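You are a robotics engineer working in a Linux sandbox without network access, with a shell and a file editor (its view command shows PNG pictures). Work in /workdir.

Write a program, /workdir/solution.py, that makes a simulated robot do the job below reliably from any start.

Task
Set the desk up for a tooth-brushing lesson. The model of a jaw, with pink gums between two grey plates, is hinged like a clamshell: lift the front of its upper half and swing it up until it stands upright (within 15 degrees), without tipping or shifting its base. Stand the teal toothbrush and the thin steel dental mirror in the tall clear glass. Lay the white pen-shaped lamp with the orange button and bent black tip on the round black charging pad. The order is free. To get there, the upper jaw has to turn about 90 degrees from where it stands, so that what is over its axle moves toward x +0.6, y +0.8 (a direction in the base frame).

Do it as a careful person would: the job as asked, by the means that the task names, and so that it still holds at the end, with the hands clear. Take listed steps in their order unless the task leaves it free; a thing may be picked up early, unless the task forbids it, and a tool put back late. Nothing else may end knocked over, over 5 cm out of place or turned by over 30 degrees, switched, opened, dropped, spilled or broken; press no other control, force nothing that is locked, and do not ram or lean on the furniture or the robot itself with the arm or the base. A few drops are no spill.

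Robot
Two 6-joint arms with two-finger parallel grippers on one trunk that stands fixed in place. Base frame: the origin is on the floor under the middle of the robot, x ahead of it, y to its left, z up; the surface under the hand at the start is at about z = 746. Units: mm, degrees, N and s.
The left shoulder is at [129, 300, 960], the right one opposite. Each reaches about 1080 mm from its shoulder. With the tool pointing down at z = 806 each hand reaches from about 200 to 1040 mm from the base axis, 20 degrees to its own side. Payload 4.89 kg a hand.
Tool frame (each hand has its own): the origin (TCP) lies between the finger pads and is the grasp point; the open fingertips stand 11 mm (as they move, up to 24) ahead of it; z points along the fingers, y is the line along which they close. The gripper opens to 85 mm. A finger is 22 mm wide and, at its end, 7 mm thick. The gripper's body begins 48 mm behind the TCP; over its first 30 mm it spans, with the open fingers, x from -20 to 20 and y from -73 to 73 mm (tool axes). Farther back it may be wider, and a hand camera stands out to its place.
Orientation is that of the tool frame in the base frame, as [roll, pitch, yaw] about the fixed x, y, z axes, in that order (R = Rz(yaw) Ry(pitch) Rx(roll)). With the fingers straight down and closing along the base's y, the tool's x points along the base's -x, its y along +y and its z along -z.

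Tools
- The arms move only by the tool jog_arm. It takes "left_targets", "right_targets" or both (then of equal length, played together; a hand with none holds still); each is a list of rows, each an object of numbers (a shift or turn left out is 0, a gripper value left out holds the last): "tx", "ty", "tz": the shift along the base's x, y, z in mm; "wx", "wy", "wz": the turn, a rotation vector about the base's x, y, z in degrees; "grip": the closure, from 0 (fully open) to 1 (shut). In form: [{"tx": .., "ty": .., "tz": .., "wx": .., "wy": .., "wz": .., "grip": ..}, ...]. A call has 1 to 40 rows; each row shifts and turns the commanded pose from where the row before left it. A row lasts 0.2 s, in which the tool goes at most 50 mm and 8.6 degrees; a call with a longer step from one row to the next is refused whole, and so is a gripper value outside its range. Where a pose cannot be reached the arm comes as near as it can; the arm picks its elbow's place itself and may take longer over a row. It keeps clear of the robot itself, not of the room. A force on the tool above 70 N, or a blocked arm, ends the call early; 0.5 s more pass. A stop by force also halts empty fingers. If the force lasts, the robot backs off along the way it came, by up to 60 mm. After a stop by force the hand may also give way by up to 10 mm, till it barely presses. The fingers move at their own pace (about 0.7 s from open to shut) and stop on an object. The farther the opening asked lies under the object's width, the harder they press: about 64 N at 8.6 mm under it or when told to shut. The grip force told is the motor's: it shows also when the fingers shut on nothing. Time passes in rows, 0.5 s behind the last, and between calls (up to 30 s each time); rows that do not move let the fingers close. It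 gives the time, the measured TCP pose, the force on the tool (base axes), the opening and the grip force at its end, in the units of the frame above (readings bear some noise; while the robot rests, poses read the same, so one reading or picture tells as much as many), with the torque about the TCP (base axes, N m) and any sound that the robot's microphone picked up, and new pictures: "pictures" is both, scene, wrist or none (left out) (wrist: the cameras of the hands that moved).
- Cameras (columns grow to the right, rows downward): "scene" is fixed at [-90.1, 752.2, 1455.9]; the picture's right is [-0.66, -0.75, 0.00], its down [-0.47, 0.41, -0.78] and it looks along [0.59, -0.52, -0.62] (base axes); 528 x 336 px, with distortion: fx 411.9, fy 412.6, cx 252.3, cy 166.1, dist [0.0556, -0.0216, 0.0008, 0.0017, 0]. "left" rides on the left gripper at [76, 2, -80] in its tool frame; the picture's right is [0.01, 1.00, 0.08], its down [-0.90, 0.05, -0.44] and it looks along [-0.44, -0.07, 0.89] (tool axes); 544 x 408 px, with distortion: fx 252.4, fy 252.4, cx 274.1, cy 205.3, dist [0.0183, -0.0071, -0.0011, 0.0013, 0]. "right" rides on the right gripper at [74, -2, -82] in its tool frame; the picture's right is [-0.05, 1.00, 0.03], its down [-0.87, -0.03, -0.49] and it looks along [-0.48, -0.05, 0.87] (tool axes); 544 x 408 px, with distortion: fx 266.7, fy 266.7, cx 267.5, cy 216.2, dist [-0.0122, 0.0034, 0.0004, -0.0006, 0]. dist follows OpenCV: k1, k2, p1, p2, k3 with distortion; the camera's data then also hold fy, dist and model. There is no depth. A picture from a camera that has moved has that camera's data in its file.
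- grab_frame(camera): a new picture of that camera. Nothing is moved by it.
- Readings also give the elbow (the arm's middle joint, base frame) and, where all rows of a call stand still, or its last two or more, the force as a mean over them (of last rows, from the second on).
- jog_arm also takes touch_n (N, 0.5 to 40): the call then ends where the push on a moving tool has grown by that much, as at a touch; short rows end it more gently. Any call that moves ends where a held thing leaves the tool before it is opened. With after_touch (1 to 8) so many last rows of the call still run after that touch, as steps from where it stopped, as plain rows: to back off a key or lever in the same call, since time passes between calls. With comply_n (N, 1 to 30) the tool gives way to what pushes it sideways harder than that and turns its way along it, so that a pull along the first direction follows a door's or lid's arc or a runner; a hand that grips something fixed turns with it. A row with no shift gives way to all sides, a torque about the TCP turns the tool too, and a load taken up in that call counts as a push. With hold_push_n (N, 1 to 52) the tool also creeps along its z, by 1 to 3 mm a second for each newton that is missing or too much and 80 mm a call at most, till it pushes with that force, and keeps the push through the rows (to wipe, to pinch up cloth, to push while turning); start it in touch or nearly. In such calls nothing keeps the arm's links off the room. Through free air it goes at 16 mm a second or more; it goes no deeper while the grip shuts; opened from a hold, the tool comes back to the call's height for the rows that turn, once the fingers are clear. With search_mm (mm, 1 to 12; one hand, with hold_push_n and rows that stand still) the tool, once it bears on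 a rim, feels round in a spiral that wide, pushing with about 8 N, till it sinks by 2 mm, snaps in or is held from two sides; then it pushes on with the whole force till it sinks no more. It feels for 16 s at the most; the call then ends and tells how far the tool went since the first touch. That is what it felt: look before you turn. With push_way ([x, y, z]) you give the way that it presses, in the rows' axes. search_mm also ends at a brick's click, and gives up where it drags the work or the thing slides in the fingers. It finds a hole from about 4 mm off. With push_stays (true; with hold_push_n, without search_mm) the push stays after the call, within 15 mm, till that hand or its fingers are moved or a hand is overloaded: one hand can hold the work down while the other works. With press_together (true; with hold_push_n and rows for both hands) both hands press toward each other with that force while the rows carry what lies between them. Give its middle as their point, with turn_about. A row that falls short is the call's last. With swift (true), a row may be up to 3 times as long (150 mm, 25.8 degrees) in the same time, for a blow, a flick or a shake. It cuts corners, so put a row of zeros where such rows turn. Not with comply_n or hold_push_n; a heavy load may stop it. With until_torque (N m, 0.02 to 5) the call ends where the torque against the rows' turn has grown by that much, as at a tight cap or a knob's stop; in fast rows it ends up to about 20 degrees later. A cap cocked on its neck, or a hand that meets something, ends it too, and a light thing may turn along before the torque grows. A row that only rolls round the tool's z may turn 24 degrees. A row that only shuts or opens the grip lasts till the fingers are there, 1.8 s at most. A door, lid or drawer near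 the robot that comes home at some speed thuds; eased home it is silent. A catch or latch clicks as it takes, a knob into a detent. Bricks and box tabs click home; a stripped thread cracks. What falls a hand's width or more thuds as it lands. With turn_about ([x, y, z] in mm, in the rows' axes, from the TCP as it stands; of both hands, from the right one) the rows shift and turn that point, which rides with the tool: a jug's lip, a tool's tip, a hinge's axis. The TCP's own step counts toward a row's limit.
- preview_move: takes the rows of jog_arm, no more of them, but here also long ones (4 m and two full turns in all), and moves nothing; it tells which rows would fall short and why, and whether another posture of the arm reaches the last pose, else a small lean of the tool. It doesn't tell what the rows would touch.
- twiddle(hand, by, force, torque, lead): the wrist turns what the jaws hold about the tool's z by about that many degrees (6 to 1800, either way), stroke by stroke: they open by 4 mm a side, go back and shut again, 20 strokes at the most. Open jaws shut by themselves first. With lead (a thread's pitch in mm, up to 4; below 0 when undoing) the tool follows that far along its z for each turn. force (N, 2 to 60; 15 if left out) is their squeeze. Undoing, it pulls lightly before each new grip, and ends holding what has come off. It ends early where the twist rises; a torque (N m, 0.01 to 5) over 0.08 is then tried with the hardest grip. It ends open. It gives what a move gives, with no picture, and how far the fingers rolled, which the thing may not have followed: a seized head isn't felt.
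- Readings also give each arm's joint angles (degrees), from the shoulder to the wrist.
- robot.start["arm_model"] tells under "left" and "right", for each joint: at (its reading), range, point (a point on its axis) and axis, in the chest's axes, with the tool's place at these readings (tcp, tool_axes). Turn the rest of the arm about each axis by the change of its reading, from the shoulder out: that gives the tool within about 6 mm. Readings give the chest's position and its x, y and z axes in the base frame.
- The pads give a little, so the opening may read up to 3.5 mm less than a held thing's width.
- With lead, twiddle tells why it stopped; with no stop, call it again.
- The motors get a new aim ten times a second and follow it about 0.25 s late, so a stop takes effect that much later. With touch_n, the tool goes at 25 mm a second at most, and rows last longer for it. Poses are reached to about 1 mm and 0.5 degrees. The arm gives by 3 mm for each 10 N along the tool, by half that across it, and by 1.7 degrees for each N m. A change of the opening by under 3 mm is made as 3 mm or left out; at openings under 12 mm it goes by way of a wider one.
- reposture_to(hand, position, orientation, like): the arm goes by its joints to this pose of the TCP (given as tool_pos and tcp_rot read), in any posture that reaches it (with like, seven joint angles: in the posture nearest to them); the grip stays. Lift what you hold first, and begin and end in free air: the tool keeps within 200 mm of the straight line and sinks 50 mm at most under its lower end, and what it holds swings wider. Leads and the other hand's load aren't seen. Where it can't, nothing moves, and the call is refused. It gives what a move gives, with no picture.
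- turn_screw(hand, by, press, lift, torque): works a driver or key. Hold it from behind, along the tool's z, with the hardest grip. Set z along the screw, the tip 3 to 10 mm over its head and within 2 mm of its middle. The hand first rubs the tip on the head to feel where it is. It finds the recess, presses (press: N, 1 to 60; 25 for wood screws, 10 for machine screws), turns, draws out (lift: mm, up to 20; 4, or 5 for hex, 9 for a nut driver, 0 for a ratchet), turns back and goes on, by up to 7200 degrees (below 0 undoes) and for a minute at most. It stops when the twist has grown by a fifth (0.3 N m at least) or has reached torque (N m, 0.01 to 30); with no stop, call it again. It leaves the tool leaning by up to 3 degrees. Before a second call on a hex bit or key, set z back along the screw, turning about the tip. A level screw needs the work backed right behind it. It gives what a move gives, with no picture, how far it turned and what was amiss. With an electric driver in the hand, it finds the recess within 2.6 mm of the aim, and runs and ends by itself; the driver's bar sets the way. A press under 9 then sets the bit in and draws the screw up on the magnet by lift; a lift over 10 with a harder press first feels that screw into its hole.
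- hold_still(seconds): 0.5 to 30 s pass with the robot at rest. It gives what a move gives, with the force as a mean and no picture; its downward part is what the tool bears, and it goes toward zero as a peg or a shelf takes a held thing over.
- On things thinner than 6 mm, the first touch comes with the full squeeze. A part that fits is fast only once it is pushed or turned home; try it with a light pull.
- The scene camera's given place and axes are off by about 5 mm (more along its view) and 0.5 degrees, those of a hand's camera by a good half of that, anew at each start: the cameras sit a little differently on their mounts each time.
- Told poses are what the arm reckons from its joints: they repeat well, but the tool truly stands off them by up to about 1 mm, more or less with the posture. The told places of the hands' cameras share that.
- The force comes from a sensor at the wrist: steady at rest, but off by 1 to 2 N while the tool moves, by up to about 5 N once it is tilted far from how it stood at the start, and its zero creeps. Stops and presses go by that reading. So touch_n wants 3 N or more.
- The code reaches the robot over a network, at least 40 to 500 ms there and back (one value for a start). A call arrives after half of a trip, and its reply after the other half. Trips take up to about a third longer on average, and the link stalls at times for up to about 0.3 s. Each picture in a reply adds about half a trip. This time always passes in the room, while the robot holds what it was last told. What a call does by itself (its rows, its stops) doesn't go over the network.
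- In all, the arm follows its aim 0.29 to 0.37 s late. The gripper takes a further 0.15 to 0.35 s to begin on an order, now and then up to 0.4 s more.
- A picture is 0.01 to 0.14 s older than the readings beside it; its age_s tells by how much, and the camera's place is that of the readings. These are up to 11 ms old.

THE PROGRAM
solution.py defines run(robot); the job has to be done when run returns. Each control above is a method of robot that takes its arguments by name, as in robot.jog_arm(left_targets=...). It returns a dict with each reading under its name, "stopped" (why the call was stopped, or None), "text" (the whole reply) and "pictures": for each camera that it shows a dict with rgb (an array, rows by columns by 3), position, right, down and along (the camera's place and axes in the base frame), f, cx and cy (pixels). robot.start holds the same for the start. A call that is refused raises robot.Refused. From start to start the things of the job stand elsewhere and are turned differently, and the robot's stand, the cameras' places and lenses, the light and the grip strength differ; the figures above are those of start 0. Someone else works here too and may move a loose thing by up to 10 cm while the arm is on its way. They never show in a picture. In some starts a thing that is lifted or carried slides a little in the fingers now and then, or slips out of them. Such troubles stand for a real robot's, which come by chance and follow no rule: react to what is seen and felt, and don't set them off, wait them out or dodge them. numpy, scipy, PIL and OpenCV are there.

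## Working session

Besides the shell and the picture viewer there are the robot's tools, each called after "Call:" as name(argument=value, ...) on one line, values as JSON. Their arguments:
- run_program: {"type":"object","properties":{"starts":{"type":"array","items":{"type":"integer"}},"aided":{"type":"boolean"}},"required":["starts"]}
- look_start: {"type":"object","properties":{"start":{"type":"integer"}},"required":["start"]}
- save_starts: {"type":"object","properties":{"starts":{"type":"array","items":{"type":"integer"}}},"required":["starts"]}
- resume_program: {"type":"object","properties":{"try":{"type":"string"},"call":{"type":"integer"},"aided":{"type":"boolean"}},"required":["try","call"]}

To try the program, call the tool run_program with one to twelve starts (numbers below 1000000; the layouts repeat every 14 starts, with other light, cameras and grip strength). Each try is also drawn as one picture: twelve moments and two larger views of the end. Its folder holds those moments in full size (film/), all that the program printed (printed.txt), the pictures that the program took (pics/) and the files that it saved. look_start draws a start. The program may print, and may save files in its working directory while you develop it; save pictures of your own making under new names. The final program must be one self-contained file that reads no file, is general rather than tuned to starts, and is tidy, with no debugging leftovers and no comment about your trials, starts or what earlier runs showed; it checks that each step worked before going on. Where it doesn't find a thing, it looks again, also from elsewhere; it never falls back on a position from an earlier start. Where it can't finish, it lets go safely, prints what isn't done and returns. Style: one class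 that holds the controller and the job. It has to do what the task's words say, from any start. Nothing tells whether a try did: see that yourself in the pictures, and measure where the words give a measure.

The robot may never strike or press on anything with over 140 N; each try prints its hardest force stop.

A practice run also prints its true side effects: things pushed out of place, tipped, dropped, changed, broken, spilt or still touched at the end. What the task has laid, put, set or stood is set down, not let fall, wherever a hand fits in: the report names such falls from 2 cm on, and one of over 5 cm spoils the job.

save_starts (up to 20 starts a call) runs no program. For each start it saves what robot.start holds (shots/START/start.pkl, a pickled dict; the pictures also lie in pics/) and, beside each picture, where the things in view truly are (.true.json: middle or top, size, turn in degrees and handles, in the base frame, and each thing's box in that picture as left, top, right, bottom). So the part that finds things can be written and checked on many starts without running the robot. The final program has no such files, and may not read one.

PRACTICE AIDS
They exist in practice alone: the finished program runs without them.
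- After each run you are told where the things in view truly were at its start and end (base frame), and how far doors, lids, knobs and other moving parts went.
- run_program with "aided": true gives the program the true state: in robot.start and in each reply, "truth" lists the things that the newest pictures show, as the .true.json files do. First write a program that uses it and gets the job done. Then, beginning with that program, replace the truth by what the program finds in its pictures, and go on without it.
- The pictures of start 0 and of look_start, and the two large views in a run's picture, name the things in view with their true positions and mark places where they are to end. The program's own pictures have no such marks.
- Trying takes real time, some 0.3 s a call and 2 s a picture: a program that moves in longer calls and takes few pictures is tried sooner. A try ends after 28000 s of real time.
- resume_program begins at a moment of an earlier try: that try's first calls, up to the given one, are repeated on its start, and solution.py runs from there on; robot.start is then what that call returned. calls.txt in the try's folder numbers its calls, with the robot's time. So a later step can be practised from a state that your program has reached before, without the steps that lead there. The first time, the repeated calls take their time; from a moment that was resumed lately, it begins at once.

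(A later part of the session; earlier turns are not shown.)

Call:
run_program(starts=[1,2,4,8,11,12], aided=true)

```text
start 1: the program ran to its end; ended at 324 s after 178 calls; force stops 0; side effects: cement capsule tipped; cement capsule was pushed out of place; picture: runs/004_start1/film.png
truly, at the start (base frame, mm): upper jaw middle [487.0, 156.0, 792.0], turned to -0.0 degrees (shut 0.0, open 95.0); toothbrush middle [470.0, 285.0, 752.0], turned 159.0 degrees; tall glass middle [568.0, 25.0, 815.0], turned 164.0 degrees; mouth mirror middle [520.0, 515.0, 752.0], turned 84.0 degrees; curing light middle [483.0, 0.0, 755.0], turned -103.0 degrees; charging pad top [508.0, -194.0, 756.0], turned -94.0 degrees; microwave start button middle [616.0, 750.0, 954.0], slid to -0.0 (shut 0.0, open 2.0); microwave stop button middle [620.0, 794.0, 954.0], slid to -0.0 (shut 0.0, open 2.0); instrument tray middle [495.0, 507.0, 751.0], turned 170.0 degrees; sterilising start button middle [799.0, 382.0, 852.0], slid to -0.0 (shut 0.0, open 2.0); cement capsule middle [625.0, 339.0, 751.0], turned -176.0 degrees; cement capsule middle [572.0, 302.0, 751.0], turned 170.0 degrees; mixing time dial middle [743.0, 275.0, 814.0], turned to -50.0 degrees (shut -50.0, open 50.0); cement capsule middle [677.0, 317.0, 751.0], turned -146.0 degrees; sterilising box drawer middle [804.0, 476.0, 769.0], slid to 0.0 (shut 0.0, open 125.0); instrument sterilising box middle [856.0, 473.0, 797.0], turned -94.0 degrees
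truly, at the end (base frame, mm): upper jaw middle [540.0, 152.0, 841.0], turned to 86.0 degrees (shut 0.0, open 95.0); toothbrush middle [568.0, 30.0, 844.0], turned 169.0 degrees; tall glass middle [568.0, 25.0, 815.0], turned 164.0 degrees; mouth mirror middle [606.0, 332.0, 748.0], turned -44.0 degrees; curing light middle [479.0, 1.0, 755.0], turned -103.0 degrees; charging pad top [508.0, -194.0, 756.0], turned -94.0 degrees; bath lid middle [491.0, -464.0, 940.0], turned -94.0 degrees; ultrasonic bath middle [491.0, -464.0, 834.0], turned -94.0 degrees; ultrasonic bath timer knob middle [392.0, -491.0, 776.0], turned to 0.0 degrees (shut 0.0, open 270.0); microwave start button middle [616.0, 750.0, 954.0], slid to -0.0 (shut 0.0, open 2.0); ultrasonic bath power button middle [394.0, -552.0, 770.0], slid to -0.0 (shut 0.0, open 2.0); instrument tray middle [495.0, 506.0, 751.0], turned 170.0 degrees; cement capsule middle [581.0, 385.0, 751.0], turned 131.0 degrees
truly, parts that move: upper jaw turns from 0 (shut) to 95 (open) degrees: -0 at the start, -0 to 86.3 on the way, 86 at the end; microwave start button slides from 0 (shut) to 2 (open) mm: -0 at the start, -0 to -0 on the way, -0 at the end; microwave stop button slides from 0 (shut) to 2 (open) mm: -0 at the start, -0 to -0 on the way, -0 at the end; sterilising start button slides from 0 (shut) to 2 (open) mm: -0 at the start, -0 to -0 on the way, -0 at the end; mixing time dial turns from -50 (shut) to 50 (open) degrees: -50 at the start, -50 to -50 on the way, -50 at the end; sterilising box drawer slides from 0 (shut) to 125 (open) mm: 0 at the start, 0 to 0 on the way, 0 at the end; mixer start button slides from 0 (shut) to 2 (open) mm: -0 at the start, -0 to -0 on the way, -0 at the end; capsule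 mixer hood turns from 0 (shut) to 85 (open) degrees: -0 at the start, -0 to -0 on the way, -0 at the end
^^
  File "solution.py", line 375, in travel
    raise RuntimeError(f"no free way for the {hand} hand")
RuntimeError: no free way for the right hand

  [115] t=208.7 left grip=0.53 w=40.2 gf=0.0 pos=[574.6, 389.3, 881.0] F=[0.6, 0.7, 0.0]  
  [117] t=211.8 left grip=0.00 w=84.6 gf=0.1 pos=[573.5, 389.3, 940.5] F=[0.8, 1.1, -0.4]  
  [119] t=213.6 right grip=0.53 w=40.6 gf=0.0 pos=[439.8, -480.8, 1210.3] F=[0.1, -0.8, -1.0]  
  [121] t=217.0 right grip=0.00 w=84.6 gf=0.1 pos=[439.4, -480.8, 1270.0] F=[-0.1, -0.7, -0.6]  
STEP <lambda> 217.0 cpu 5.8
  [131] t=233.4 left grip=0.67 w=27.7 gf=0.2 pos=[479.4, 280.8, 814.0] F=[-0.6, -0.4, -0.4]  
  [134] t=238.1 left grip=-1.00 w=27.7 gf=0.1 pos=[480.0, 281.3, 773.1] F=[-0.9, 0.2, 0.1]  
  [135] t=240.1 left grip=-1.00 w=27.7 gf=0.1 pos=[479.5, 281.1, 768.5] F=[-0.5, 0.6, 0.8] stopped in row 7 (left hand): the force on the tool changed by as much as was asked; the commanded pose now lies on the row's line, as far along as the tool got 
  [137] t=242.9 left grip=1.00 w=12.1 gf=90.7 pos=[479.7, 281.0, 769.3] F=[0.2, -0.2, -0.2]  
load toothbrush left centre err in tool [ 0.2 -0.2 -2.7] tilt 0 exp 0 True
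load toothbrush left centre err in tool [ 0.2 -0.3 -2.2] tilt 44 exp 44 True
  [145] t=264.2 right grip=0.58 w=36.3 gf=0.1 pos=[582.3, 185.2, 979.7] F=[0.0, -2.3, -1.2]  
  [148] t=269.3 right grip=1.00 w=12.1 gf=90.4 pos=[583.2, 227.4, 937.6] F=[0.9, -0.9, -1.2]  
  [149] t=270.7 left grip=0.58 w=36.3 gf=0.1 pos=[583.3, 313.4, 881.2] F=[1.1, 0.6, -0.4]  
  [151] t=274.6 left grip=0.00 w=85.0 gf=0.0 pos=[583.8, 362.4, 931.7] F=[1.3, 0.4, -0.4]  
load toothbrush right centre err in tool [-2.4 -0.1  0.5] tilt 44 exp 44 True
load toothbrush right centre err in tool [-2.4 -0.2  0.4] tilt 90 exp 90 True
  [157] t=281.8 right grip=-1.00 w=12.1 gf=90.8 pos=[569.1, 27.9, 1044.8] F=[0.2, -0.2, -0.9]  
  [158] t=285.3 right grip=-1.00 w=12.1 gf=90.7 pos=[567.6, 27.8, 994.1] F=[-0.7, -0.3, -0.4]  
  [159] t=288.8 right grip=-1.00 w=12.1 gf=90.4 pos=[567.6, 28.0, 943.1] F=[0.0, -0.9, -0.2]  
  [160] t=291.8 right grip=-1.00 w=12.1 gf=90.5 pos=[567.8, 28.0, 934.0] F=[-0.2, -0.9, 0.2] stopped in row 12 (right hand): the force on the tool changed by as much as was asked; the commanded pose now lies on the row's line, as far along as the tool got 
  [161] t=293.2 right grip=0.76 w=20.3 gf=0.1 pos=[567.8, 28.0, 934.0] F=[-0.1, -0.8, 0.0]  
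  [163] t=298.2 right grip=0.00 w=84.6 gf=0.2 pos=[567.8, 28.0, 994.4] F=[-0.9, -0.7, -0.7]

start 2: the program ran to its end; ended at 330 s after 156 calls; force stops 0; side effects: none; picture: runs/004_start2/film.png
truly, at the start (base frame, mm): upper jaw middle [458.0, 146.0, 801.0], turned to -0.0 degrees (shut 0.0, open 95.0); toothbrush middle [385.0, 199.0, 761.0], turned 91.0 degrees; tall glass middle [381.0, 35.0, 823.0], turned 36.0 degrees; mouth mirror middle [479.0, 505.0, 761.0], turned 77.0 degrees; curing light middle [556.0, 56.0, 764.0], turned -7.0 degrees; charging pad top [478.0, -196.0, 765.0], turned -94.0 degrees; sterilising start button middle [769.0, 380.0, 861.0], slid to -0.0 (shut 0.0, open 2.0); mixing time dial middle [713.0, 273.0, 823.0], turned to -50.0 degrees (shut -50.0, open 50.0); cement capsule middle [595.0, 337.0, 760.0], turned -176.0 degrees; cement capsule middle [541.0, 259.0, 760.0], turned -177.0 degrees; cement capsule middle [615.0, 289.0, 760.0], turned -126.0 degrees; instrument tray middle [468.0, 495.0, 760.0], turned 176.0 degrees; capsule mixer hood middle [799.0, 222.0, 867.0], turned to -0.0 degrees (shut 0.0, open 85.0); mixer start button middle [711.0, 178.0, 818.0], slid to -0.0 (shut 0.0, open 2.0); curing light button middle [556.0, 60.0, 777.0], slid to -0.0 (shut 0.0, open 2.0); cement capsule middle [607.0, 197.0, 760.0], turned 149.0 degrees
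truly, at the end (base frame, mm): upper jaw middle [455.0, 146.0, 828.0], turned to 32.6 degrees (shut 0.0, open 95.0); toothbrush middle [393.0, 199.0, 761.0], turned 90.0 degrees; tall glass middle [381.0, 35.0, 823.0], turned 36.0 degrees; mouth mirror middle [381.0, 40.0, 837.0], turned -111.0 degrees; curing light middle [484.0, -181.0, 776.0], turned 83.0 degrees; charging pad top [478.0, -196.0, 765.0], turned -94.0 degrees; bath lid middle [461.0, -466.0, 949.0], turned -94.0 degrees; instrument tray middle [468.0, 495.0, 760.0], turned 176.0 degrees; ultrasonic bath middle [461.0, -466.0, 843.0], turned -94.0 degrees; curing light button middle [480.0, -182.0, 789.0], slid to -0.0 (shut 0.0, open 2.0); charging pad middle [478.0, -196.0, 759.0], turned -94.0 degrees; cement capsule middle [595.0, 337.0, 760.0], turned -176.0 degrees; sterilising start button middle [769.0, 380.0, 861.0], slid to -0.0 (shut 0.0, open 2.0)
truly, parts that move: upper jaw turns from 0 (shut) to 95 (open) degrees: -0 at the start, -0 to 32.6 on the way, 32.6 at the end; sterilising start button slides from 0 (shut) to 2 (open) mm: -0 at the start, -0 to -0 on the way, -0 at the end; mixing time dial turns from -50 (shut) to 50 (open) degrees: -50 at the start, -50 to -50 on the way, -50 at the end; capsule mixer hood turns from 0 (shut) to 85 (open) degrees: -0 at the start, -0 to -0 on the way, -0 at the end; mixer start button slides from 0 (shut) to 2 (open) mm: -0 at the start, -0 to -0 on the way, -0 at the end; curing light button slides from 0 (shut) to 2 (open) mm: -0 at the start, -0 to -0 on the way, -0 at the end; sterilising box drawer slides from 0 (shut) to 125 (open) mm: 0 at the start, 0 to 0 on the way, 0 at the end; wax heat dial turns from 0 (shut) to 120 (open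) degrees: 0 at the start, 0 to 0 on the way, 0 at the end
bda> 243.3 cpu 4.3
  [118] t=253.1 left grip=0.67 w=28.3 gf=0.2 pos=[373.8, 202.9, 830.0] F=[0.2, -1.1, 0.5]  
  [120] t=257.2 left grip=-1.00 w=28.3 gf=0.1 pos=[374.2, 204.3, 788.9] F=[0.1, -0.8, 0.9]  
  [121] t=260.0 left grip=-1.00 w=28.3 gf=0.0 pos=[374.0, 204.1, 782.9] F=[-0.5, -0.4, 0.7] stopped in row 9 (left hand): the force on the tool changed by as much as was asked; the commanded pose now lies on the row's line, as far along as the tool got 
  [123] t=263.5 left grip=1.00 w=0.0 gf=57.5 pos=[374.1, 204.1, 785.7] F=[-0.3, -0.5, 3.6]  
  [124] t=265.8 left grip=0.67 w=28.1 gf=0.0 pos=[374.2, 204.1, 785.7] F=[-0.2, -1.0, 0.2]  
FAIL the fingers missed the toothbrush ution.py", line 718, in run
    try: f(); break
         ~^^
  File "solution.py", line 715, in <lambda>
    for f in (s.lay_lamp,s.open_jaw,lambda:s.stand('mirror'),lambda:s.stand('toothbrush')):
                                                                    ~~~~~~~^^^^^^^^^^^^^^
  File "solution.py", line 617, in stand
    hand = self.pick(name)
  File "solution.py", line 469, in pick
    raise RuntimeError(f"the fingers missed the {name}")
RuntimeError: the fingers missed the toothbrush

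  [127] t=271.0 left grip=0.53 w=40.1 gf=0.1 pos=[374.5, 204.0, 829.9] F=[-0.2, -0.5, -0.1]  
  [129] t=275.0 left grip=0.00 w=85.2 gf=0.1 pos=[374.4, 203.9, 889.5] F=[0.0, -0.8, -0.7]  
  [131] t=277.9 right grip=0.53 w=40.3 gf=0.1 pos=[380.9, 37.7, 981.0] F=[0.4, 0.4, 0.6]  
  [133] t=282.2 right grip=0.00 w=85.2 gf=0.1 pos=[380.9, 37.7, 1041.0] F=[0.3, 0.5, 0.1]  
STEP <lambda> 282.2 cpu 5.0
FAIL there is no room or reach for the hand .locate(name)
    ~~~~~~~~~~~^^^^^^
  File "solution.py", line 678, in locate
    h=s.plan_pick(name).hand
      ~~~~~~~~~~~^^^^^^
  File "solution.py", line 450, in plan_pick
    return self.best(options, 14, 1, opening=thing.opening, ignore=(name, "desk"))
           ~~~~~~~~~^^^^^^^^^^^^^^^^^^^^^^^^^^^^^^^^^^^^^^^^^^^^^^^^^^^^^^^^^^^^^^
  File "solution.py", line 400, in best
    raise RuntimeError("there is no room or reach for the hand")
RuntimeError: there is no room or reach for the hand

  [135] t=285.6 left grip=0.53 w=40.1 gf=0.2 pos=[374.4, 203.9, 889.5] F=[-0.1, -0.7, -0.7]  
  [137] t=289.7 left grip=0.00 w=85.2 gf=0.1 pos=[374.7, 203.8, 949.7] F=[-0.1, -0.9, -0.7]  
  [139] t=292.9 right grip=0.53 w=40.3 gf=0.1 pos=[380.9, 37.7, 1040.9] F=[0.5, 0.5, 0.1]  
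  [141] t=297.1 right grip=0.00 w=85.2 gf=0.1 pos=[380.6, 37.4, 1101.0] F=[0.2, 0.0, -0.2]

start 4: the program ran to its end; ended at 273 s after 162 calls; force stops 0; side effects: toothbrush on the floor; picture: runs/004_start4/film.png
truly, at the start (base frame, mm): upper jaw middle [842.0, -436.0, 802.0], turned to -0.0 degrees (shut 0.0, open 95.0); toothbrush middle [933.0, -336.0, 762.0], turned -3.0 degrees; tall glass middle [899.0, -681.0, 824.0], turned -41.0 degrees; mouth mirror middle [1096.0, -252.0, 762.0], turned 38.0 degrees; curing light middle [714.0, -581.0, 765.0], turned -29.0 degrees; charging pad top [602.0, -699.0, 766.0], turned -140.0 degrees; bath lid middle [397.0, -875.0, 950.0], turned -140.0 degrees
truly, at the end (base frame, mm): upper jaw middle [846.0, -491.0, 850.0], turned to 83.9 degrees (shut 0.0, open 95.0); toothbrush middle [667.0, -82.0, 10.0], turned 87.0 degrees; tall glass middle [899.0, -681.0, 824.0], turned -41.0 degrees; mouth mirror middle [1098.0, -254.0, 762.0], turned 39.0 degrees; curing light middle [591.0, -710.0, 777.0], turned -119.0 degrees; charging pad top [602.0, -699.0, 766.0], turned -140.0 degrees
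truly, parts that move: upper jaw turns from 0 (shut) to 95 (open) degrees: -0 at the start, -0 to 83.9 on the way, 83.9 at the end; left study desk drawer slides from 0 (shut) to 425 (open) mm: 0 at the start, 0 to 0 on the way, 0 at the end; mixing time dial turns from -50 (shut) to 50 (open) degrees: -50 at the start, -50 to -50 on the way, -50 at the end; sterilising start button slides from 0 (shut) to 2 (open) mm: -0 at the start, -0 to -0 on the way, -0 at the end; curing light button slides from 0 (shut) to 2 (open) mm: -0 at the start, -0 to -0 on the way, -0 at the end; mixer start button slides from 0 (shut) to 2 (open) mm: -0 at the start, -0 to -0 on the way, -0 at the end; wax heat dial turns from 0 (shut) to 120 (open) degrees: 0 at the start, 0 to 0 on the way, 0 at the end; capsule mixer hood turns from 0 (shut) to 85 (open) degrees: -0 at the start, -0 to -0 on the way, -0 at the end
pos=[621.1, -445.8, 890.3] F=[-1.6, 3.0, 1.1]  
  [123] t=209.0 right grip=0.58 w=35.6 gf=0.2 pos=[662.8, -467.1, 903.2] F=[-1.0, -0.4, -0.1]  
  [126] t=213.7 right grip=0.00 w=85.2 gf=0.1 pos=[663.4, -502.5, 963.5] F=[-1.1, -0.8, 0.1]  
load toothbrush left centre err in tool [-0.4  1.9  0.1] tilt 30 exp 31 True
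  [129] t=223.1 left grip=-1.00 w=10.8 gf=41.7 pos=[669.0, -423.2, 856.2] F=[-0.9, 0.4, 0.4] stopped in row 40 (left hand): the arm was blocked (upper arm on something outside); the commanded pose is now the measured one 
FAIL stopped in row 40 (left hand): the arm was blocked (upper arm on something outside); the commanded pose is now the measured one    hand = self.hand_over(hand, holds)
  File "solution.py", line 583, in hand_over
    self.travel(giver, give)
    ~~~~~~~~~~~^^^^^^^^^^^^^
  File "solution.py", line 376, in travel
    self.follow(hand, path)
    ~~~~~~~~~~~^^^^^^^^^^^^
  File "solution.py", line 274, in follow
    raise RuntimeError(stopped or f"the {hand} hand fell {mm:.0f} mm short")
RuntimeError: stopped in row 40 (left hand): the arm was blocked (upper arm on something outside); the commanded pose is now the measured one

  [130] t=224.7 left grip=0.53 w=40.3 gf=0.0 pos=[669.1, -423.3, 856.3] F=[-1.1, 0.7, 0.4]  
  [132] t=227.8 left grip=0.00 w=85.2 gf=0.2 pos=[669.2, -423.2, 916.1] F=[-0.9, 0.7, 0.5]  
  [134] t=229.5 right grip=0.53 w=40.9 gf=0.0 pos=[663.4, -502.5, 963.5] F=[-0.8, -1.0, -0.2]  
  [136] t=232.6 right grip=0.00 w=84.9 gf=0.0 pos=[663.6, -502.6, 1023.6] F=[-0.8, -0.9, 0.3]  
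STEP <lambda> 232.6 cpu 4.8
FAIL there is no room or reach for the hand .locate(name)
    ~~~~~~~~~~~^^^^^^
  File "solution.py", line 678, in locate
    h=s.plan_pick(name).hand
      ~~~~~~~~~~~^^^^^^
  File "solution.py", line 450, in plan_pick
    return self.best(options, 14, 1, opening=thing.opening, ignore=(name, "desk"))
           ~~~~~~~~~^^^^^^^^^^^^^^^^^^^^^^^^^^^^^^^^^^^^^^^^^^^^^^^^^^^^^^^^^^^^^^
  File "solution.py", line 400, in best
    raise RuntimeError("there is no room or reach for the hand")
RuntimeError: there is no room or reach for the hand

  [142] t=240.8 left grip=0.53 w=40.3 gf=0.0 pos=[669.1, -423.2, 916.3] F=[-1.4, 0.8, 0.4]  
  [144] t=243.9 left grip=0.00 w=85.2 gf=0.1 pos=[669.4, -423.4, 976.2] F=[-1.0, 1.0, 0.2]  
  [146] t=245.8 right grip=0.53 w=39.7 gf=0.1 pos=[905.4, -614.9, 985.9] F=[1.4, -0.6, -0.3]  
  [148] t=249.4 right grip=0.00 w=85.2 gf=0.0 pos=[903.3, -615.2, 1044.7] F=[1.4, -0.8, -0.6]

start 8: the program crashed; ended at 312 s after 153 calls; force stops 0; side effects: none; picture: runs/004_start8/film.png
truly, at the start (base frame, mm): upper jaw middle [448.0, 232.0, 795.0], turned to -0.0 degrees (shut 0.0, open 95.0); toothbrush middle [424.0, 427.0, 755.0], turned 178.0 degrees; tall glass middle [491.0, 133.0, 817.0], turned 87.0 degrees; mouth mirror middle [441.0, 600.0, 755.0], turned 107.0 degrees; curing light middle [427.0, 26.0, 758.0], turned -161.0 degrees; charging pad top [523.0, -93.0, 759.0], turned -85.0 degrees; microwave time dial middle [473.0, 878.0, 1064.0], turned to 0.0 degrees (shut 0.0, open 330.0); microwave start button middle [483.0, 857.0, 956.0], slid to -0.0 (shut 0.0, open 2.0); curing light button middle [429.0, 22.0, 771.0], slid to -0.0 (shut 0.0, open 2.0); instrument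 tray middle [414.0, 612.0, 754.0], turned -171.0 degrees; sterilising start button middle [721.0, 521.0, 855.0], slid to -0.0 (shut 0.0, open 2.0); charging pad middle [523.0, -93.0, 753.0], turned -85.0 degrees; cement capsule middle [556.0, 452.0, 754.0], turned -167.0 degrees; mixing time dial middle [682.0, 407.0, 817.0], turned to -50.0 degrees (shut -50.0, open 50.0); cement capsule middle [512.0, 381.0, 754.0], turned 162.0 degrees; bath lid middle [548.0, -362.0, 943.0], turned -85.0 degrees
truly, at the end (base frame, mm): upper jaw middle [497.0, 251.0, 843.0], turned to 85.7 degrees (shut 0.0, open 95.0); toothbrush middle [650.0, 261.0, 753.0], turned 92.0 degrees; tall glass middle [491.0, 133.0, 817.0], turned 87.0 degrees; mouth mirror middle [488.0, 136.0, 828.0], turned 128.0 degrees; curing light middle [522.0, -77.0, 770.0], turned 109.0 degrees; charging pad top [523.0, -93.0, 759.0], turned -85.0 degrees; jaw model middle [460.0, 237.0, 772.0], turned -68.0 degrees; bath lid middle [548.0, -362.0, 943.0], turned -85.0 degrees; cement capsule middle [547.0, 290.0, 754.0], turned -115.0 degrees; cement capsule middle [512.0, 381.0, 754.0], turned 162.0 degrees; cement capsule middle [556.0, 452.0, 754.0], turned -167.0 degrees; cement capsule middle [613.0, 389.0, 754.0], turned -157.0 degrees; ultrasonic bath middle [548.0, -362.0, 837.0], turned -85.0 degrees; curing light button middle [519.0, -80.0, 782.0], slid to -0.0 (shut 0.0, open 2.0); mixer start button middle [695.0, 313.0, 812.0], slid to -0.0 (shut 0.0, open 2.0); ultrasonic bath timer knob middle [455.0, -404.0, 779.0], turned to 0.0 degrees (shut 0.0, open 270.0)
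truly, parts that move: upper jaw turns from 0 (shut) to 95 (open) degrees: -0 at the start, -0 to 85.9 on the way, 85.7 at the end; microwave time dial turns from 0 (shut) to 330 (open) degrees: 0 at the start, 0 to 0 on the way, 0 at the end; microwave start button slides from 0 (shut) to 2 (open) mm: -0 at the start, -0 to -0 on the way, -0 at the end; curing light button slides from 0 (shut) to 2 (open) mm: -0 at the start, -0 to -0 on the way, -0 at the end; sterilising start button slides from 0 (shut) to 2 (open) mm: -0 at the start, -0 to -0 on the way, -0 at the end; mixing time dial turns from -50 (shut) to 50 (open) degrees: -50 at the start, -50 to -50 on the way, -50 at the end; sterilising box drawer slides from 0 (shut) to 125 (open) mm: 0 at the start, 0 to 0 on the way, 0 at the end; mixer start button slides from 0 (shut) to 2 (open) mm: -0 at the start, -0 to -0 on the way, -0 at the end
.8]  
  [128] t=260.6 right grip=1.00 w=12.0 gf=86.8 pos=[520.9, 336.1, 940.9] F=[-3.0, -0.4, -1.8]  
  [129] t=262.3 left grip=0.58 w=36.5 gf=0.1 pos=[519.5, 420.4, 884.2] F=[-0.8, -0.5, 0.1]  
  [131] t=266.5 left grip=0.00 w=85.1 gf=0.1 pos=[519.5, 469.3, 933.2] F=[-0.7, -0.3, 0.3]  
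load toothbrush right centre err in tool [ 0.7 -0.7  1.7] tilt 45 exp 45 True
load toothbrush right centre err in tool [-5.1 -0.8  2.3] tilt 94 exp 90 True
  [137] t=276.3 right grip=-1.00 w=12.0 gf=86.7 pos=[491.0, 124.7, 1068.9] F=[-0.3, 1.0, 1.5] stopped in row 9 (right hand): the force on the tool changed by as much as was asked; the commanded pose now lies on the row's line, as far along as the tool got 
  [138] t=277.6 right grip=-1.00 w=12.0 gf=86.9 pos=[491.0, 124.6, 1068.9] F=[-0.2, 0.5, 1.6] stopped in row 2 (right hand): the force on the tool changed by as much as was asked; the commanded pose now lies on the row's line, as far along as the tool got 
  [139] t=278.9 right grip=-1.00 w=12.0 gf=87.0 pos=[491.0, 124.6, 1068.9] F=[-0.2, 0.6, 1.4] stopped in row 2 (right hand): the force on the tool changed by as much as was asked; the commanded pose now lies on the row's line, as far along as the tool got 
  [140] t=280.3 right grip=-1.00 w=12.0 gf=86.8 pos=[491.0, 124.6, 1068.9] F=[-0.4, 0.6, 1.1] stopped in row 3 (right hand): the force on the tool changed by as much as was asked; the commanded pose now lies on the row's line, as far along as the tool got 
  [141] t=281.8 right grip=0.76 w=20.3 gf=0.0 pos=[491.1, 124.6, 1068.9] F=[-0.3, 0.5, 0.5]  
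  [143] t=287.2 right grip=0.00 w=85.1 gf=0.0 pos=[490.9, 124.5, 1129.1] F=[-0.7, 0.5, 0.2]  
Traceback (most recent call last):
  File "solution.py", line 725, in run
    j=s.places['jaw']; s.look(HANDS,j[:3,3]+20*EZ,260,toward=unit(EZ-j[:3,0])); s.look(HANDS,j[:3,3]+20*EZ,260,toward=unit(EZ+j[:3,1]))
                                                                                ~~~~~~^^^^^^^^^^^^^^^^^^^^^^^^^^^^^^^^^^^^^^^^^^^^^^^^^
  File "solution.py", line 427, in look
    self.travel(choice.hand, choice.poses[0])
    ~~~~~~~~~~~^^^^^^^^^^^^^^^^^^^^^^^^^^^^^^
  File "solution.py", line 375, in travel
    raise RuntimeError(f"no free way for the {hand} hand")
RuntimeError: no free way for the left hand

start 11: the program ran to its end; ended at 297 s after 160 calls; force stops 0; side effects: none; picture: runs/004_start11/film.png
truly, at the start (base frame, mm): upper jaw middle [496.0, 152.0, 794.0], turned to -0.0 degrees (shut 0.0, open 95.0); toothbrush middle [421.0, 248.0, 754.0], turned -105.0 degrees; tall glass middle [719.0, 12.0, 817.0], turned 157.0 degrees; mouth mirror middle [546.0, 510.0, 754.0], turned 80.0 degrees; curing light middle [535.0, 64.0, 758.0], turned -3.0 degrees; charging pad top [501.0, -196.0, 758.0], turned -96.0 degrees; charging pad middle [501.0, -196.0, 752.0], turned -96.0 degrees; curing light button middle [534.0, 68.0, 770.0], slid to -0.0 (shut 0.0, open 2.0); bath lid middle [477.0, -465.0, 942.0], turned -96.0 degrees; wax heat dial middle [759.0, 26.0, 774.0], turned to 0.0 degrees (shut 0.0, open 120.0); charging pad plug middle [963.0, -161.0, 947.0], turned -96.0 degrees; charging pad cord middle [820.0, -165.0, 776.0]; jaw model middle [504.0, 152.0, 772.0], turned -86.0 degrees
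truly, at the end (base frame, mm): upper jaw middle [546.0, 157.0, 843.0], turned to 88.9 degrees (shut 0.0, open 95.0); toothbrush middle [719.0, 2.0, 846.0], turned 4.0 degrees; tall glass middle [719.0, 12.0, 817.0], turned 157.0 degrees; mouth mirror middle [719.0, 13.0, 831.0], turned -59.0 degrees; curing light middle [516.0, -200.0, 769.0], turned -2.0 degrees; charging pad top [501.0, -196.0, 758.0], turned -96.0 degrees; bath lid middle [477.0, -465.0, 942.0], turned -96.0 degrees; instrument tray middle [517.0, 516.0, 754.0], turned 167.0 degrees; ultrasonic bath middle [477.0, -465.0, 837.0], turned -96.0 degrees; curing light button middle [515.0, -196.0, 782.0], slid to -0.0 (shut 0.0, open 2.0); charging pad middle [501.0, -196.0, 752.0], turned -96.0 degrees
truly, parts that move: upper jaw turns from 0 (shut) to 95 (open) degrees: -0 at the start, -0 to 88.9 on the way, 88.9 at the end; curing light button slides from 0 (shut) to 2 (open) mm: -0 at the start, -0 to -0 on the way, -0 at the end; wax heat dial turns from 0 (shut) to 120 (open) degrees: 0 at the start, 0 to 0 on the way, 0 at the end; sterilising start button slides from 0 (shut) to 2 (open) mm: -0 at the start, -0 to -0 on the way, -0 at the end; mixing time dial turns from -50 (shut) to 50 (open) degrees: -50 at the start, -50 to -50 on the way, -50 at the end; sterilising box drawer slides from 0 (shut) to 125 (open) mm: 0 at the start, 0 to 0 on the way, 0 at the end; mixer start button slides from 0 (shut) to 2 (open) mm: -0 at the start, -0 to -0 on the way, -0 at the end; capsule mixer hood turns from 0 (shut) to 85 (open) degrees: -0 at the start, -0 to -0 on the way, -0 at the end
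=85.3 gf=0.1 pos=[719.0, 15.6, 968.7] F=[-0.1, -0.3, 0.2]  
STEP <lambda> 214.8 cpu 4.4
  [116] t=222.5 left grip=0.67 w=27.9 gf=0.3 pos=[423.9, 257.6, 816.7] F=[0.1, 0.3, 0.2]  
  [118] t=226.1 left grip=-1.00 w=27.9 gf=0.1 pos=[423.0, 257.7, 775.5] F=[0.1, 0.4, 0.3]  
  [119] t=228.2 left grip=-1.00 w=27.9 gf=0.0 pos=[423.5, 257.7, 770.9] F=[0.2, 0.3, 0.3] stopped in row 7 (left hand): the force on the tool changed by as much as was asked; the commanded pose now lies on the row's line, as far along as the tool got 
  [121] t=231.3 left grip=1.00 w=11.9 gf=90.9 pos=[423.2, 257.4, 771.9] F=[0.1, 0.0, 0.3]  
load toothbrush left centre err in tool [ 0.4  0.8 -1.6] tilt 0 exp 0 True
load toothbrush left centre err in tool [-0.6  0.1 -1.6] tilt 45 exp 45 True
  [128] t=243.7 right grip=0.58 w=36.4 gf=0.2 pos=[591.7, 180.6, 982.4] F=[-0.7, -0.2, 1.2]  
  [131] t=249.0 right grip=1.00 w=11.9 gf=90.8 pos=[592.1, 223.7, 941.3] F=[-0.2, -0.1, 1.1]  
  [132] t=250.8 left grip=0.58 w=36.4 gf=0.0 pos=[591.9, 308.0, 884.1] F=[-1.9, 2.6, -1.2]  
  [135] t=255.9 left grip=0.00 w=85.3 gf=0.0 pos=[590.9, 357.8, 934.1] F=[-1.8, 2.5, -1.7]  
load toothbrush right centre err in tool [1.8 0.4 0.9] tilt 45 exp 45 True
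load toothbrush right centre err in tool [ 1.9 -0.2  0.4] tilt 88 exp 88 True
  [141] t=264.3 right grip=-1.00 w=11.9 gf=90.7 pos=[693.2, 2.5, 1083.7] F=[-0.3, -0.8, 2.8] stopped in row 5 (right hand): the force on the tool changed by as much as was asked; the commanded pose now lies on the row's line, as far along as the tool got 
  [142] t=265.5 right grip=-1.00 w=11.9 gf=90.9 pos=[693.2, 2.5, 1083.9] F=[0.4, -1.4, 1.9] stopped in row 3 (right hand): the force on the tool changed by as much as was asked; the commanded pose now lies on the row's line, as far along as the tool got 
  [143] t=266.7 right grip=-1.00 w=11.9 gf=90.5 pos=[693.2, 2.5, 1084.0] F=[0.1, -1.1, 2.0] stopped in row 2 (right hand): the force on the tool changed by as much as was asked; the commanded pose now lies on the row's line, as far along as the tool got 
  [144] t=268.1 right grip=-1.00 w=11.9 gf=91.2 pos=[693.4, 2.5, 1084.1] F=[0.0, -0.5, 1.3] stopped in row 3 (right hand): the force on the tool changed by as much as was asked; the commanded pose now lies on the row's line, as far along as the tool got 
  [145] t=269.7 right grip=0.76 w=20.4 gf=0.0 pos=[693.4, 2.5, 1084.1] F=[0.1, -0.7, 1.1]  
  [147] t=275.0 right grip=0.00 w=85.3 gf=0.0 pos=[692.8, 2.5, 1143.9] F=[0.6, -0.5, 1.0]

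start 12: the program ran to its end; ended at 275 s after 142 calls; force stops 0; side effects: none; picture: runs/004_start12/film.png
truly, at the start (base frame, mm): upper jaw middle [413.0, 182.0, 805.0], turned to -0.0 degrees (shut 0.0, open 95.0); toothbrush middle [412.0, 294.0, 765.0], turned -155.0 degrees; tall glass middle [641.0, 47.0, 827.0], turned -51.0 degrees; mouth mirror middle [410.0, 525.0, 765.0], turned 86.0 degrees; curing light middle [480.0, 37.0, 768.0], turned 164.0 degrees; charging pad top [483.0, -151.0, 769.0], turned -87.0 degrees; microwave time dial middle [471.0, 821.0, 1074.0], turned to 0.0 degrees (shut 0.0, open 330.0); curing light button middle [480.0, 33.0, 781.0], slid to -0.0 (shut 0.0, open 2.0); microwave start button middle [481.0, 800.0, 966.0], slid to -0.0 (shut 0.0, open 2.0); sterilising start button middle [705.0, 455.0, 865.0], slid to -0.0 (shut 0.0, open 2.0); charging pad middle [483.0, -151.0, 763.0], turned -87.0 degrees; jaw model middle [421.0, 185.0, 782.0], turned -68.0 degrees; mixing time dial middle [662.0, 343.0, 827.0], turned to -50.0 degrees (shut -50.0, open 50.0); cement capsule middle [538.0, 392.0, 764.0], turned -169.0 degrees; instrument tray middle [391.0, 533.0, 764.0], turned -174.0 degrees; wax heat dial middle [706.0, 106.0, 784.0], turned to 0.0 degrees (shut 0.0, open 120.0)
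truly, at the end (base frame, mm): upper jaw middle [463.0, 203.0, 853.0], turned to 86.6 degrees (shut 0.0, open 95.0); toothbrush middle [570.0, 19.0, 765.0], turned -76.0 degrees; tall glass middle [641.0, 47.0, 827.0], turned -51.0 degrees; mouth mirror middle [641.0, 53.0, 839.0], turned 109.0 degrees; curing light middle [475.0, -165.0, 780.0], turned -107.0 degrees; charging pad top [482.0, -151.0, 769.0], turned -87.0 degrees; bath lid middle [497.0, -420.0, 953.0], turned -87.0 degrees; ultrasonic bath middle [497.0, -420.0, 847.0], turned -87.0 degrees; microwave time dial middle [471.0, 821.0, 1074.0], turned to 0.0 degrees (shut 0.0, open 330.0); ultrasonic bath timer knob middle [402.0, -458.0, 789.0], turned to 0.0 degrees (shut 0.0, open 270.0); ultrasonic bath power button middle [411.0, -519.0, 783.0], slid to -0.0 (shut 0.0, open 2.0); microwave start button middle [481.0, 800.0, 966.0], slid to -0.0 (shut 0.0, open 2.0); sterilising start button middle [705.0, 455.0, 865.0], slid to -0.0 (shut 0.0, open 2.0); instrument tray middle [391.0, 533.0, 764.0], turned -174.0 degrees; cement capsule middle [538.0, 392.0, 764.0], turned -169.0 degrees; mixing time dial middle [662.0, 343.0, 827.0], turned to -50.0 degrees (shut -50.0, open 50.0)
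truly, parts that move: upper jaw turns from 0 (shut) to 95 (open) degrees: -0 at the start, -0 to 86.6 on the way, 86.6 at the end; microwave time dial turns from 0 (shut) to 330 (open) degrees: 0 at the start, 0 to 0 on the way, 0 at the end; curing light button slides from 0 (shut) to 2 (open) mm: -0 at the start, -0 to -0 on the way, -0 at the end; microwave start button slides from 0 (shut) to 2 (open) mm: -0 at the start, -0 to -0 on the way, -0 at the end; sterilising start button slides from 0 (shut) to 2 (open) mm: -0 at the start, -0 to -0 on the way, -0 at the end; mixing time dial turns from -50 (shut) to 50 (open) degrees: -50 at the start, -50 to -50 on the way, -50 at the end; wax heat dial turns from 0 (shut) to 120 (open) degrees: 0 at the start, 0 to 0 on the way, 0 at the end; mixer start button slides from 0 (shut) to 2 (open) mm: -0 at the start, -0 to -0 on the way, -0 at the end
85.0 gf=0.0 pos=[641.8, 49.2, 979.9] F=[0.4, 0.0, 0.0]  
STEP <lambda> 184.6 cpu 3.8
  [97] t=193.0 left grip=0.67 w=28.3 gf=0.0 pos=[437.1, 305.1, 829.5] F=[-0.3, -0.2, 1.2]  
  [99] t=196.5 left grip=-1.00 w=28.3 gf=0.0 pos=[437.4, 306.1, 788.1] F=[0.1, 0.6, 1.0]  
  [100] t=198.8 left grip=-1.00 w=28.3 gf=0.0 pos=[437.8, 306.0, 782.5] F=[-0.1, -0.4, 2.4] stopped in row 8 (left hand): the force on the tool changed by as much as was asked; the commanded pose now lies on the row's line, as far along as the tool got 
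  [102] t=201.8 left grip=1.00 w=11.9 gf=70.7 pos=[437.7, 306.1, 783.5] F=[-0.6, -0.3, 1.2]  
load toothbrush left centre err in tool [ 0.9  0.4 -2.1] tilt 0 exp 0 True
load toothbrush left centre err in tool [ 0.2 -0.5 -2.5] tilt 33 exp 33 True
  [109] t=215.5 right grip=0.58 w=35.7 gf=0.1 pos=[497.3, 213.4, 968.4] F=[1.7, -0.4, 0.4]  
  [112] t=220.7 right grip=1.00 w=11.9 gf=70.9 pos=[497.7, 264.5, 935.9] F=[2.1, -0.6, -0.3]  
  [113] t=222.5 left grip=0.58 w=36.4 gf=0.0 pos=[497.3, 375.6, 889.4] F=[0.8, 1.2, -0.3]  
  [116] t=227.6 left grip=0.00 w=85.0 gf=0.1 pos=[498.1, 424.7, 939.5] F=[0.8, 1.2, -1.4]  
load toothbrush right centre err in tool [ 2.1 -0.2  0.6] tilt 33 exp 33 True
load toothbrush right centre err in tool [2.7 0.1 0.1] tilt 83 exp 83 True
  [122] t=236.2 right grip=-1.00 w=11.9 gf=70.8 pos=[624.1, 20.8, 1093.4] F=[1.0, 0.2, 0.8] stopped in row 5 (right hand): the force on the tool changed by as much as was asked; the commanded pose now lies on the row's line, as far along as the tool got 
  [123] t=237.3 right grip=-1.00 w=11.9 gf=70.9 pos=[624.1, 21.1, 1093.6] F=[0.4, 0.4, 1.4] stopped in row 3 (right hand): the force on the tool changed by as much as was asked; the commanded pose now lies on the row's line, as far along as the tool got 
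  [124] t=238.4 right grip=-1.00 w=11.9 gf=70.8 pos=[624.0, 21.2, 1093.6] F=[0.4, 0.6, 0.6] stopped in row 2 (right hand): the force on the tool changed by as much as was asked; the commanded pose now lies on the row's line, as far along as the tool got 
  [125] t=239.7 right grip=-1.00 w=11.9 gf=70.8 pos=[624.2, 21.0, 1093.7] F=[1.0, 0.3, 0.5] stopped in row 3 (right hand): the force on the tool changed by as much as was asked; the commanded pose now lies on the row's line, as far along as the tool got 
  [126] t=241.3 right grip=0.76 w=20.3 gf=0.0 pos=[624.2, 21.0, 1093.7] F=[1.0, 0.4, -0.3]  
  [129] t=247.6 right grip=0.00 w=85.0 gf=0.1 pos=[624.9, 21.3, 1153.7] F=[0.4, -0.4, -0.1]
```

```bash
cd /workdir/runs; f(){ grep -E "^  \[|^STEP|^FAIL|^load|^MOVED" 004_start$1/printed.txt | sed -e 's/: the force on the tool changed.*/ TOUCH/; s/stopped in row/r/; s/(.* hand)//; s/gf=[0-9.]* //' | grep -v -E "grip=0.53|grip=0.00|grip=0.58|grip=0.67|grip=0.78" | grep -v -E "grip=-1.00.*\]  $" | cut -c1-130; }; echo == 1; f 1 | head -32; echo == 2; f 2 | sed -n '7,22p'; echo == 4; f 4 | sed -n '8,34p'; grep -h -E "MOVED|sound" 004*/printed.txt | cut -c1-200; for s in 8 11 12; do echo == $s; f $s | grep -E "load mirror"; done
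```

```text
== 1
STEP lay_lamp 26.0 cpu 1.2
  [18] t=36.9 right grip=0.48 w=44.1 pos=[483.3, 32.5, 824.7] F=[-1.3, -0.9, 0.3]  
  [21] t=43.0 right grip=-1.00 w=44.1 pos=[483.1, 32.2, 776.0] F=[-1.2, -0.7, 1.5] r 11  TOUCH
  [23] t=46.0 right grip=1.00 w=28.1 pos=[483.1, 32.1, 777.0] F=[-0.9, -0.4, 2.5]  
  [24] t=47.7 right grip=0.48 w=44.5 pos=[483.1, 32.1, 777.0] F=[-1.5, -0.4, 0.9]  
FAIL the fingers missed the lamp Traceback (most recent call last):
STEP lay_lamp 59.0 cpu 2.0
  [38] t=65.8 right grip=0.48 w=44.9 pos=[481.4, 32.9, 824.2] F=[-2.0, -1.2, 0.8]  
  [41] t=72.0 right grip=-1.00 w=44.9 pos=[481.0, 32.8, 776.0] F=[-1.6, -1.2, 1.3] r 10  TOUCH
  [43] t=74.8 right grip=1.00 w=28.1 pos=[480.9, 32.8, 777.4] F=[-1.7, -1.0, 2.1]  
  [44] t=76.3 right grip=0.48 w=44.5 pos=[480.9, 32.8, 777.4] F=[-1.9, -1.0, 0.9]  
FAIL the fingers missed the lamp Traceback (most recent call last):
STEP open_jaw 87.7 cpu 2.7
  [66] t=118.2 left grip=0.85 w=20.3 pos=[451.3, 158.6, 827.3] F=[0.4, 1.6, 4.4]  
STEP <lambda> 133.1 cpu 3.4
  [84] t=151.8 left grip=-1.00 w=19.5 pos=[519.0, 498.0, 772.7] F=[0.2, 0.2, 0.0] r 6  TOUCH
  [86] t=154.6 left grip=1.00 w=6.6 pos=[518.8, 497.9, 773.7] F=[-0.1, -0.1, -0.6]  
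load mirror left centre err in tool [ 0.1  0.7 -0.4] tilt 0 exp 0 True
FAIL no free way for the right hand ('mirror'),lambda:s.stand('toothbrush')):
STEP <lambda> 175.1 cpu 4.5
  [109] t=199.4 left grip=-1.00 w=18.7 pos=[514.9, 444.1, 772.8] F=[-1.2, -0.4, 3.6] r 3  TOUCH
  [111] t=202.1 left grip=1.00 w=6.6 pos=[515.0, 444.1, 773.5] F=[-0.6, -0.2, -0.6]  
load mirror left centre err in tool [  5.1  -0.5 -10.2] tilt 144 exp 0 True
FAIL no free way for the right hand ('mirror'),lambda:s.stand('toothbrush')):
STEP <lambda> 217.0 cpu 5.8
  [135] t=240.1 left grip=-1.00 w=27.7 pos=[479.5, 281.1, 768.5] F=[-0.5, 0.6, 0.8] r 7  TOUCH
  [137] t=242.9 left grip=1.00 w=12.1 pos=[479.7, 281.0, 769.3] F=[0.2, -0.2, -0.2]  
load toothbrush left centre err in tool [ 0.2 -0.2 -2.7] tilt 0 exp 0 True
load toothbrush left centre err in tool [ 0.2 -0.3 -2.2] tilt 44 exp 44 True
  [148] t=269.3 right grip=1.00 w=12.1 pos=[583.2, 227.4, 937.6] F=[0.9, -0.9, -1.2]  
load toothbrush right centre err in tool [-2.4 -0.1  0.5] tilt 44 exp 44 True
load toothbrush right centre err in tool [-2.4 -0.2  0.4] tilt 90 exp 90 True
== 2
  [31] t=74.2 right grip=-1.00 w=24.0 pos=[478.4, -196.7, 795.4] F=[0.5, 0.1, 1.1] r 4  TOUCH
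  [32] t=76.1 right grip=0.48 w=43.9 pos=[478.5, -196.9, 795.7] F=[0.5, 0.1, 1.4]  
STEP open_jaw 80.2 cpu 2.0
  [45] t=104.5 left grip=0.85 w=20.9 pos=[423.2, 147.6, 836.9] F=[-0.4, -1.2, 0.1]  
FAIL the left hand fell 100 mm short Traceback (most recent call last):
STEP open_jaw 121.7 cpu 2.7
FAIL the right hand fell 74 mm short 
STEP <lambda> 136.8 cpu 2.8
FAIL the right hand fell 16 mm short ^^^^^^^^^^
STEP <lambda> 154.5 cpu 3.0
  [84] t=178.3 left grip=-1.00 w=18.7 pos=[475.5, 488.4, 781.1] F=[-0.1, -0.5, 0.6] r 8  TOUCH
  [86] t=181.9 left grip=1.00 w=6.7 pos=[475.4, 488.3, 782.1] F=[0.5, -0.4, 0.4]  
load mirror left centre err in tool [ 0.3  0.7 -0.4] tilt 0 exp 0 True
load mirror left centre err in tool [ 0.9  1.  -2.2] tilt 45 exp 45 True
  [97] t=208.1 right grip=1.00 w=5.5 pos=[554.0, 237.2, 940.0] F=[-0.6, 2.1, 0.5]  
load mirror right centre err in tool [ 1.9 -2.2 -1.4] tilt 47 exp 45 True
== 4
  [30] t=51.8 right grip=0.48 w=44.0 pos=[609.4, -685.5, 789.7] F=[0.7, -0.4, 0.1]  
STEP open_jaw 55.0 cpu 1.4
  [44] t=76.7 right grip=0.85 w=20.8 pos=[839.1, -400.5, 837.1] F=[1.3, 0.1, 0.7]  
STEP <lambda> 91.1 cpu 1.9
  [61] t=108.8 right grip=-1.00 w=19.2 pos=[1045.2, -287.6, 786.7] F=[1.2, -0.1, 0.8] r 10  TOUCH
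  [63] t=111.8 right grip=1.00 w=0.0 pos=[1045.4, -287.6, 791.0] F=[1.1, 0.1, 0.6] r 2 : the held thing left the tool; the command
FAIL the fingers missed the mirror st recent call last):
STEP <lambda> 124.9 cpu 2.5
  [85] t=142.7 right grip=-1.00 w=19.5 pos=[1047.8, -290.6, 792.3] F=[1.6, 0.6, 1.3] r 5  TOUCH
  [87] t=145.2 right grip=1.00 w=0.0 pos=[1047.8, -290.7, 793.3] F=[1.3, 0.0, 0.0]  
FAIL the fingers missed the mirror st recent call last):
STEP <lambda> 158.0 cpu 3.1
  [110] t=185.1 right grip=-1.00 w=27.9 pos=[922.6, -335.3, 778.3] F=[-0.1, -0.4, 0.3] r 9  TOUCH
  [112] t=187.6 right grip=1.00 w=12.1 pos=[922.5, -335.2, 779.4] F=[0.4, -1.0, -0.6]  
load toothbrush right centre err in tool [ 0.4  0.9 -2.1] tilt 0 exp 0 True
load toothbrush right centre err in tool [-0.1 -0.  -0.2] tilt 30 exp 30 True
  [122] t=206.5 left grip=1.00 w=10.8 pos=[621.1, -445.8, 890.3] F=[-1.6, 3.0, 1.1]  
load toothbrush left centre err in tool [-0.4  1.9  0.1] tilt 30 exp 31 True
  [129] t=223.1 left grip=-1.00 w=10.8 pos=[669.0, -423.2, 856.2] F=[-0.9, 0.4, 0.4] r 40 : the arm was blocked (upper arm on some
FAIL r 40 : the arm was blocked (upper arm on something outside); the commanded pose is now the measured one    hand = self.hand_o
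STEP <lambda> 232.6 cpu 4.8
FAIL there is no room or reach for the hand .locate(name)
MOVED at confirm lamp [np.float64(30.01666203960727), np.float64(0.0)]
    if g[0]>3: print('MOVED at confirm',name,g); s.places[name]=s.true(name); raise RuntimeError('moved')
== 8
load mirror left centre err in tool [-0.2  0.1  1.5] tilt 5 exp 0 True
load mirror left centre err in tool [-0.1  0.8  2.4] tilt 40 exp 45 True
load mirror right centre err in tool [ 0.6 -3.6 -0.4] tilt 50 exp 45 True
load mirror right centre err in tool [ 0.9 -3.3  0.4] tilt 95 exp 90 True
== 11
load mirror left centre err in tool [ 1.3 -0.5  0.4] tilt 0 exp 0 True
load mirror left centre err in tool [ 0.1  0.3 -1.1] tilt 45 exp 45 True
load mirror right centre err in tool [ 0.2 -1.6 -0.3] tilt 48 exp 45 True
load mirror right centre err in tool [ 0.2 -1.6  0.2] tilt 95 exp 91 True
== 12
load mirror left centre err in tool [-0.1  0.5 -0. ] tilt 0 exp 0 True
load mirror left centre err in tool [ 1.4 -0.2 -0.6] tilt 45 exp 45 True
load mirror right centre err in tool [-1.  -0.8  1. ] tilt 47 exp 45 True
load mirror right centre err in tool [-1.2  0.   1.1] tilt 98 exp 97 True
```

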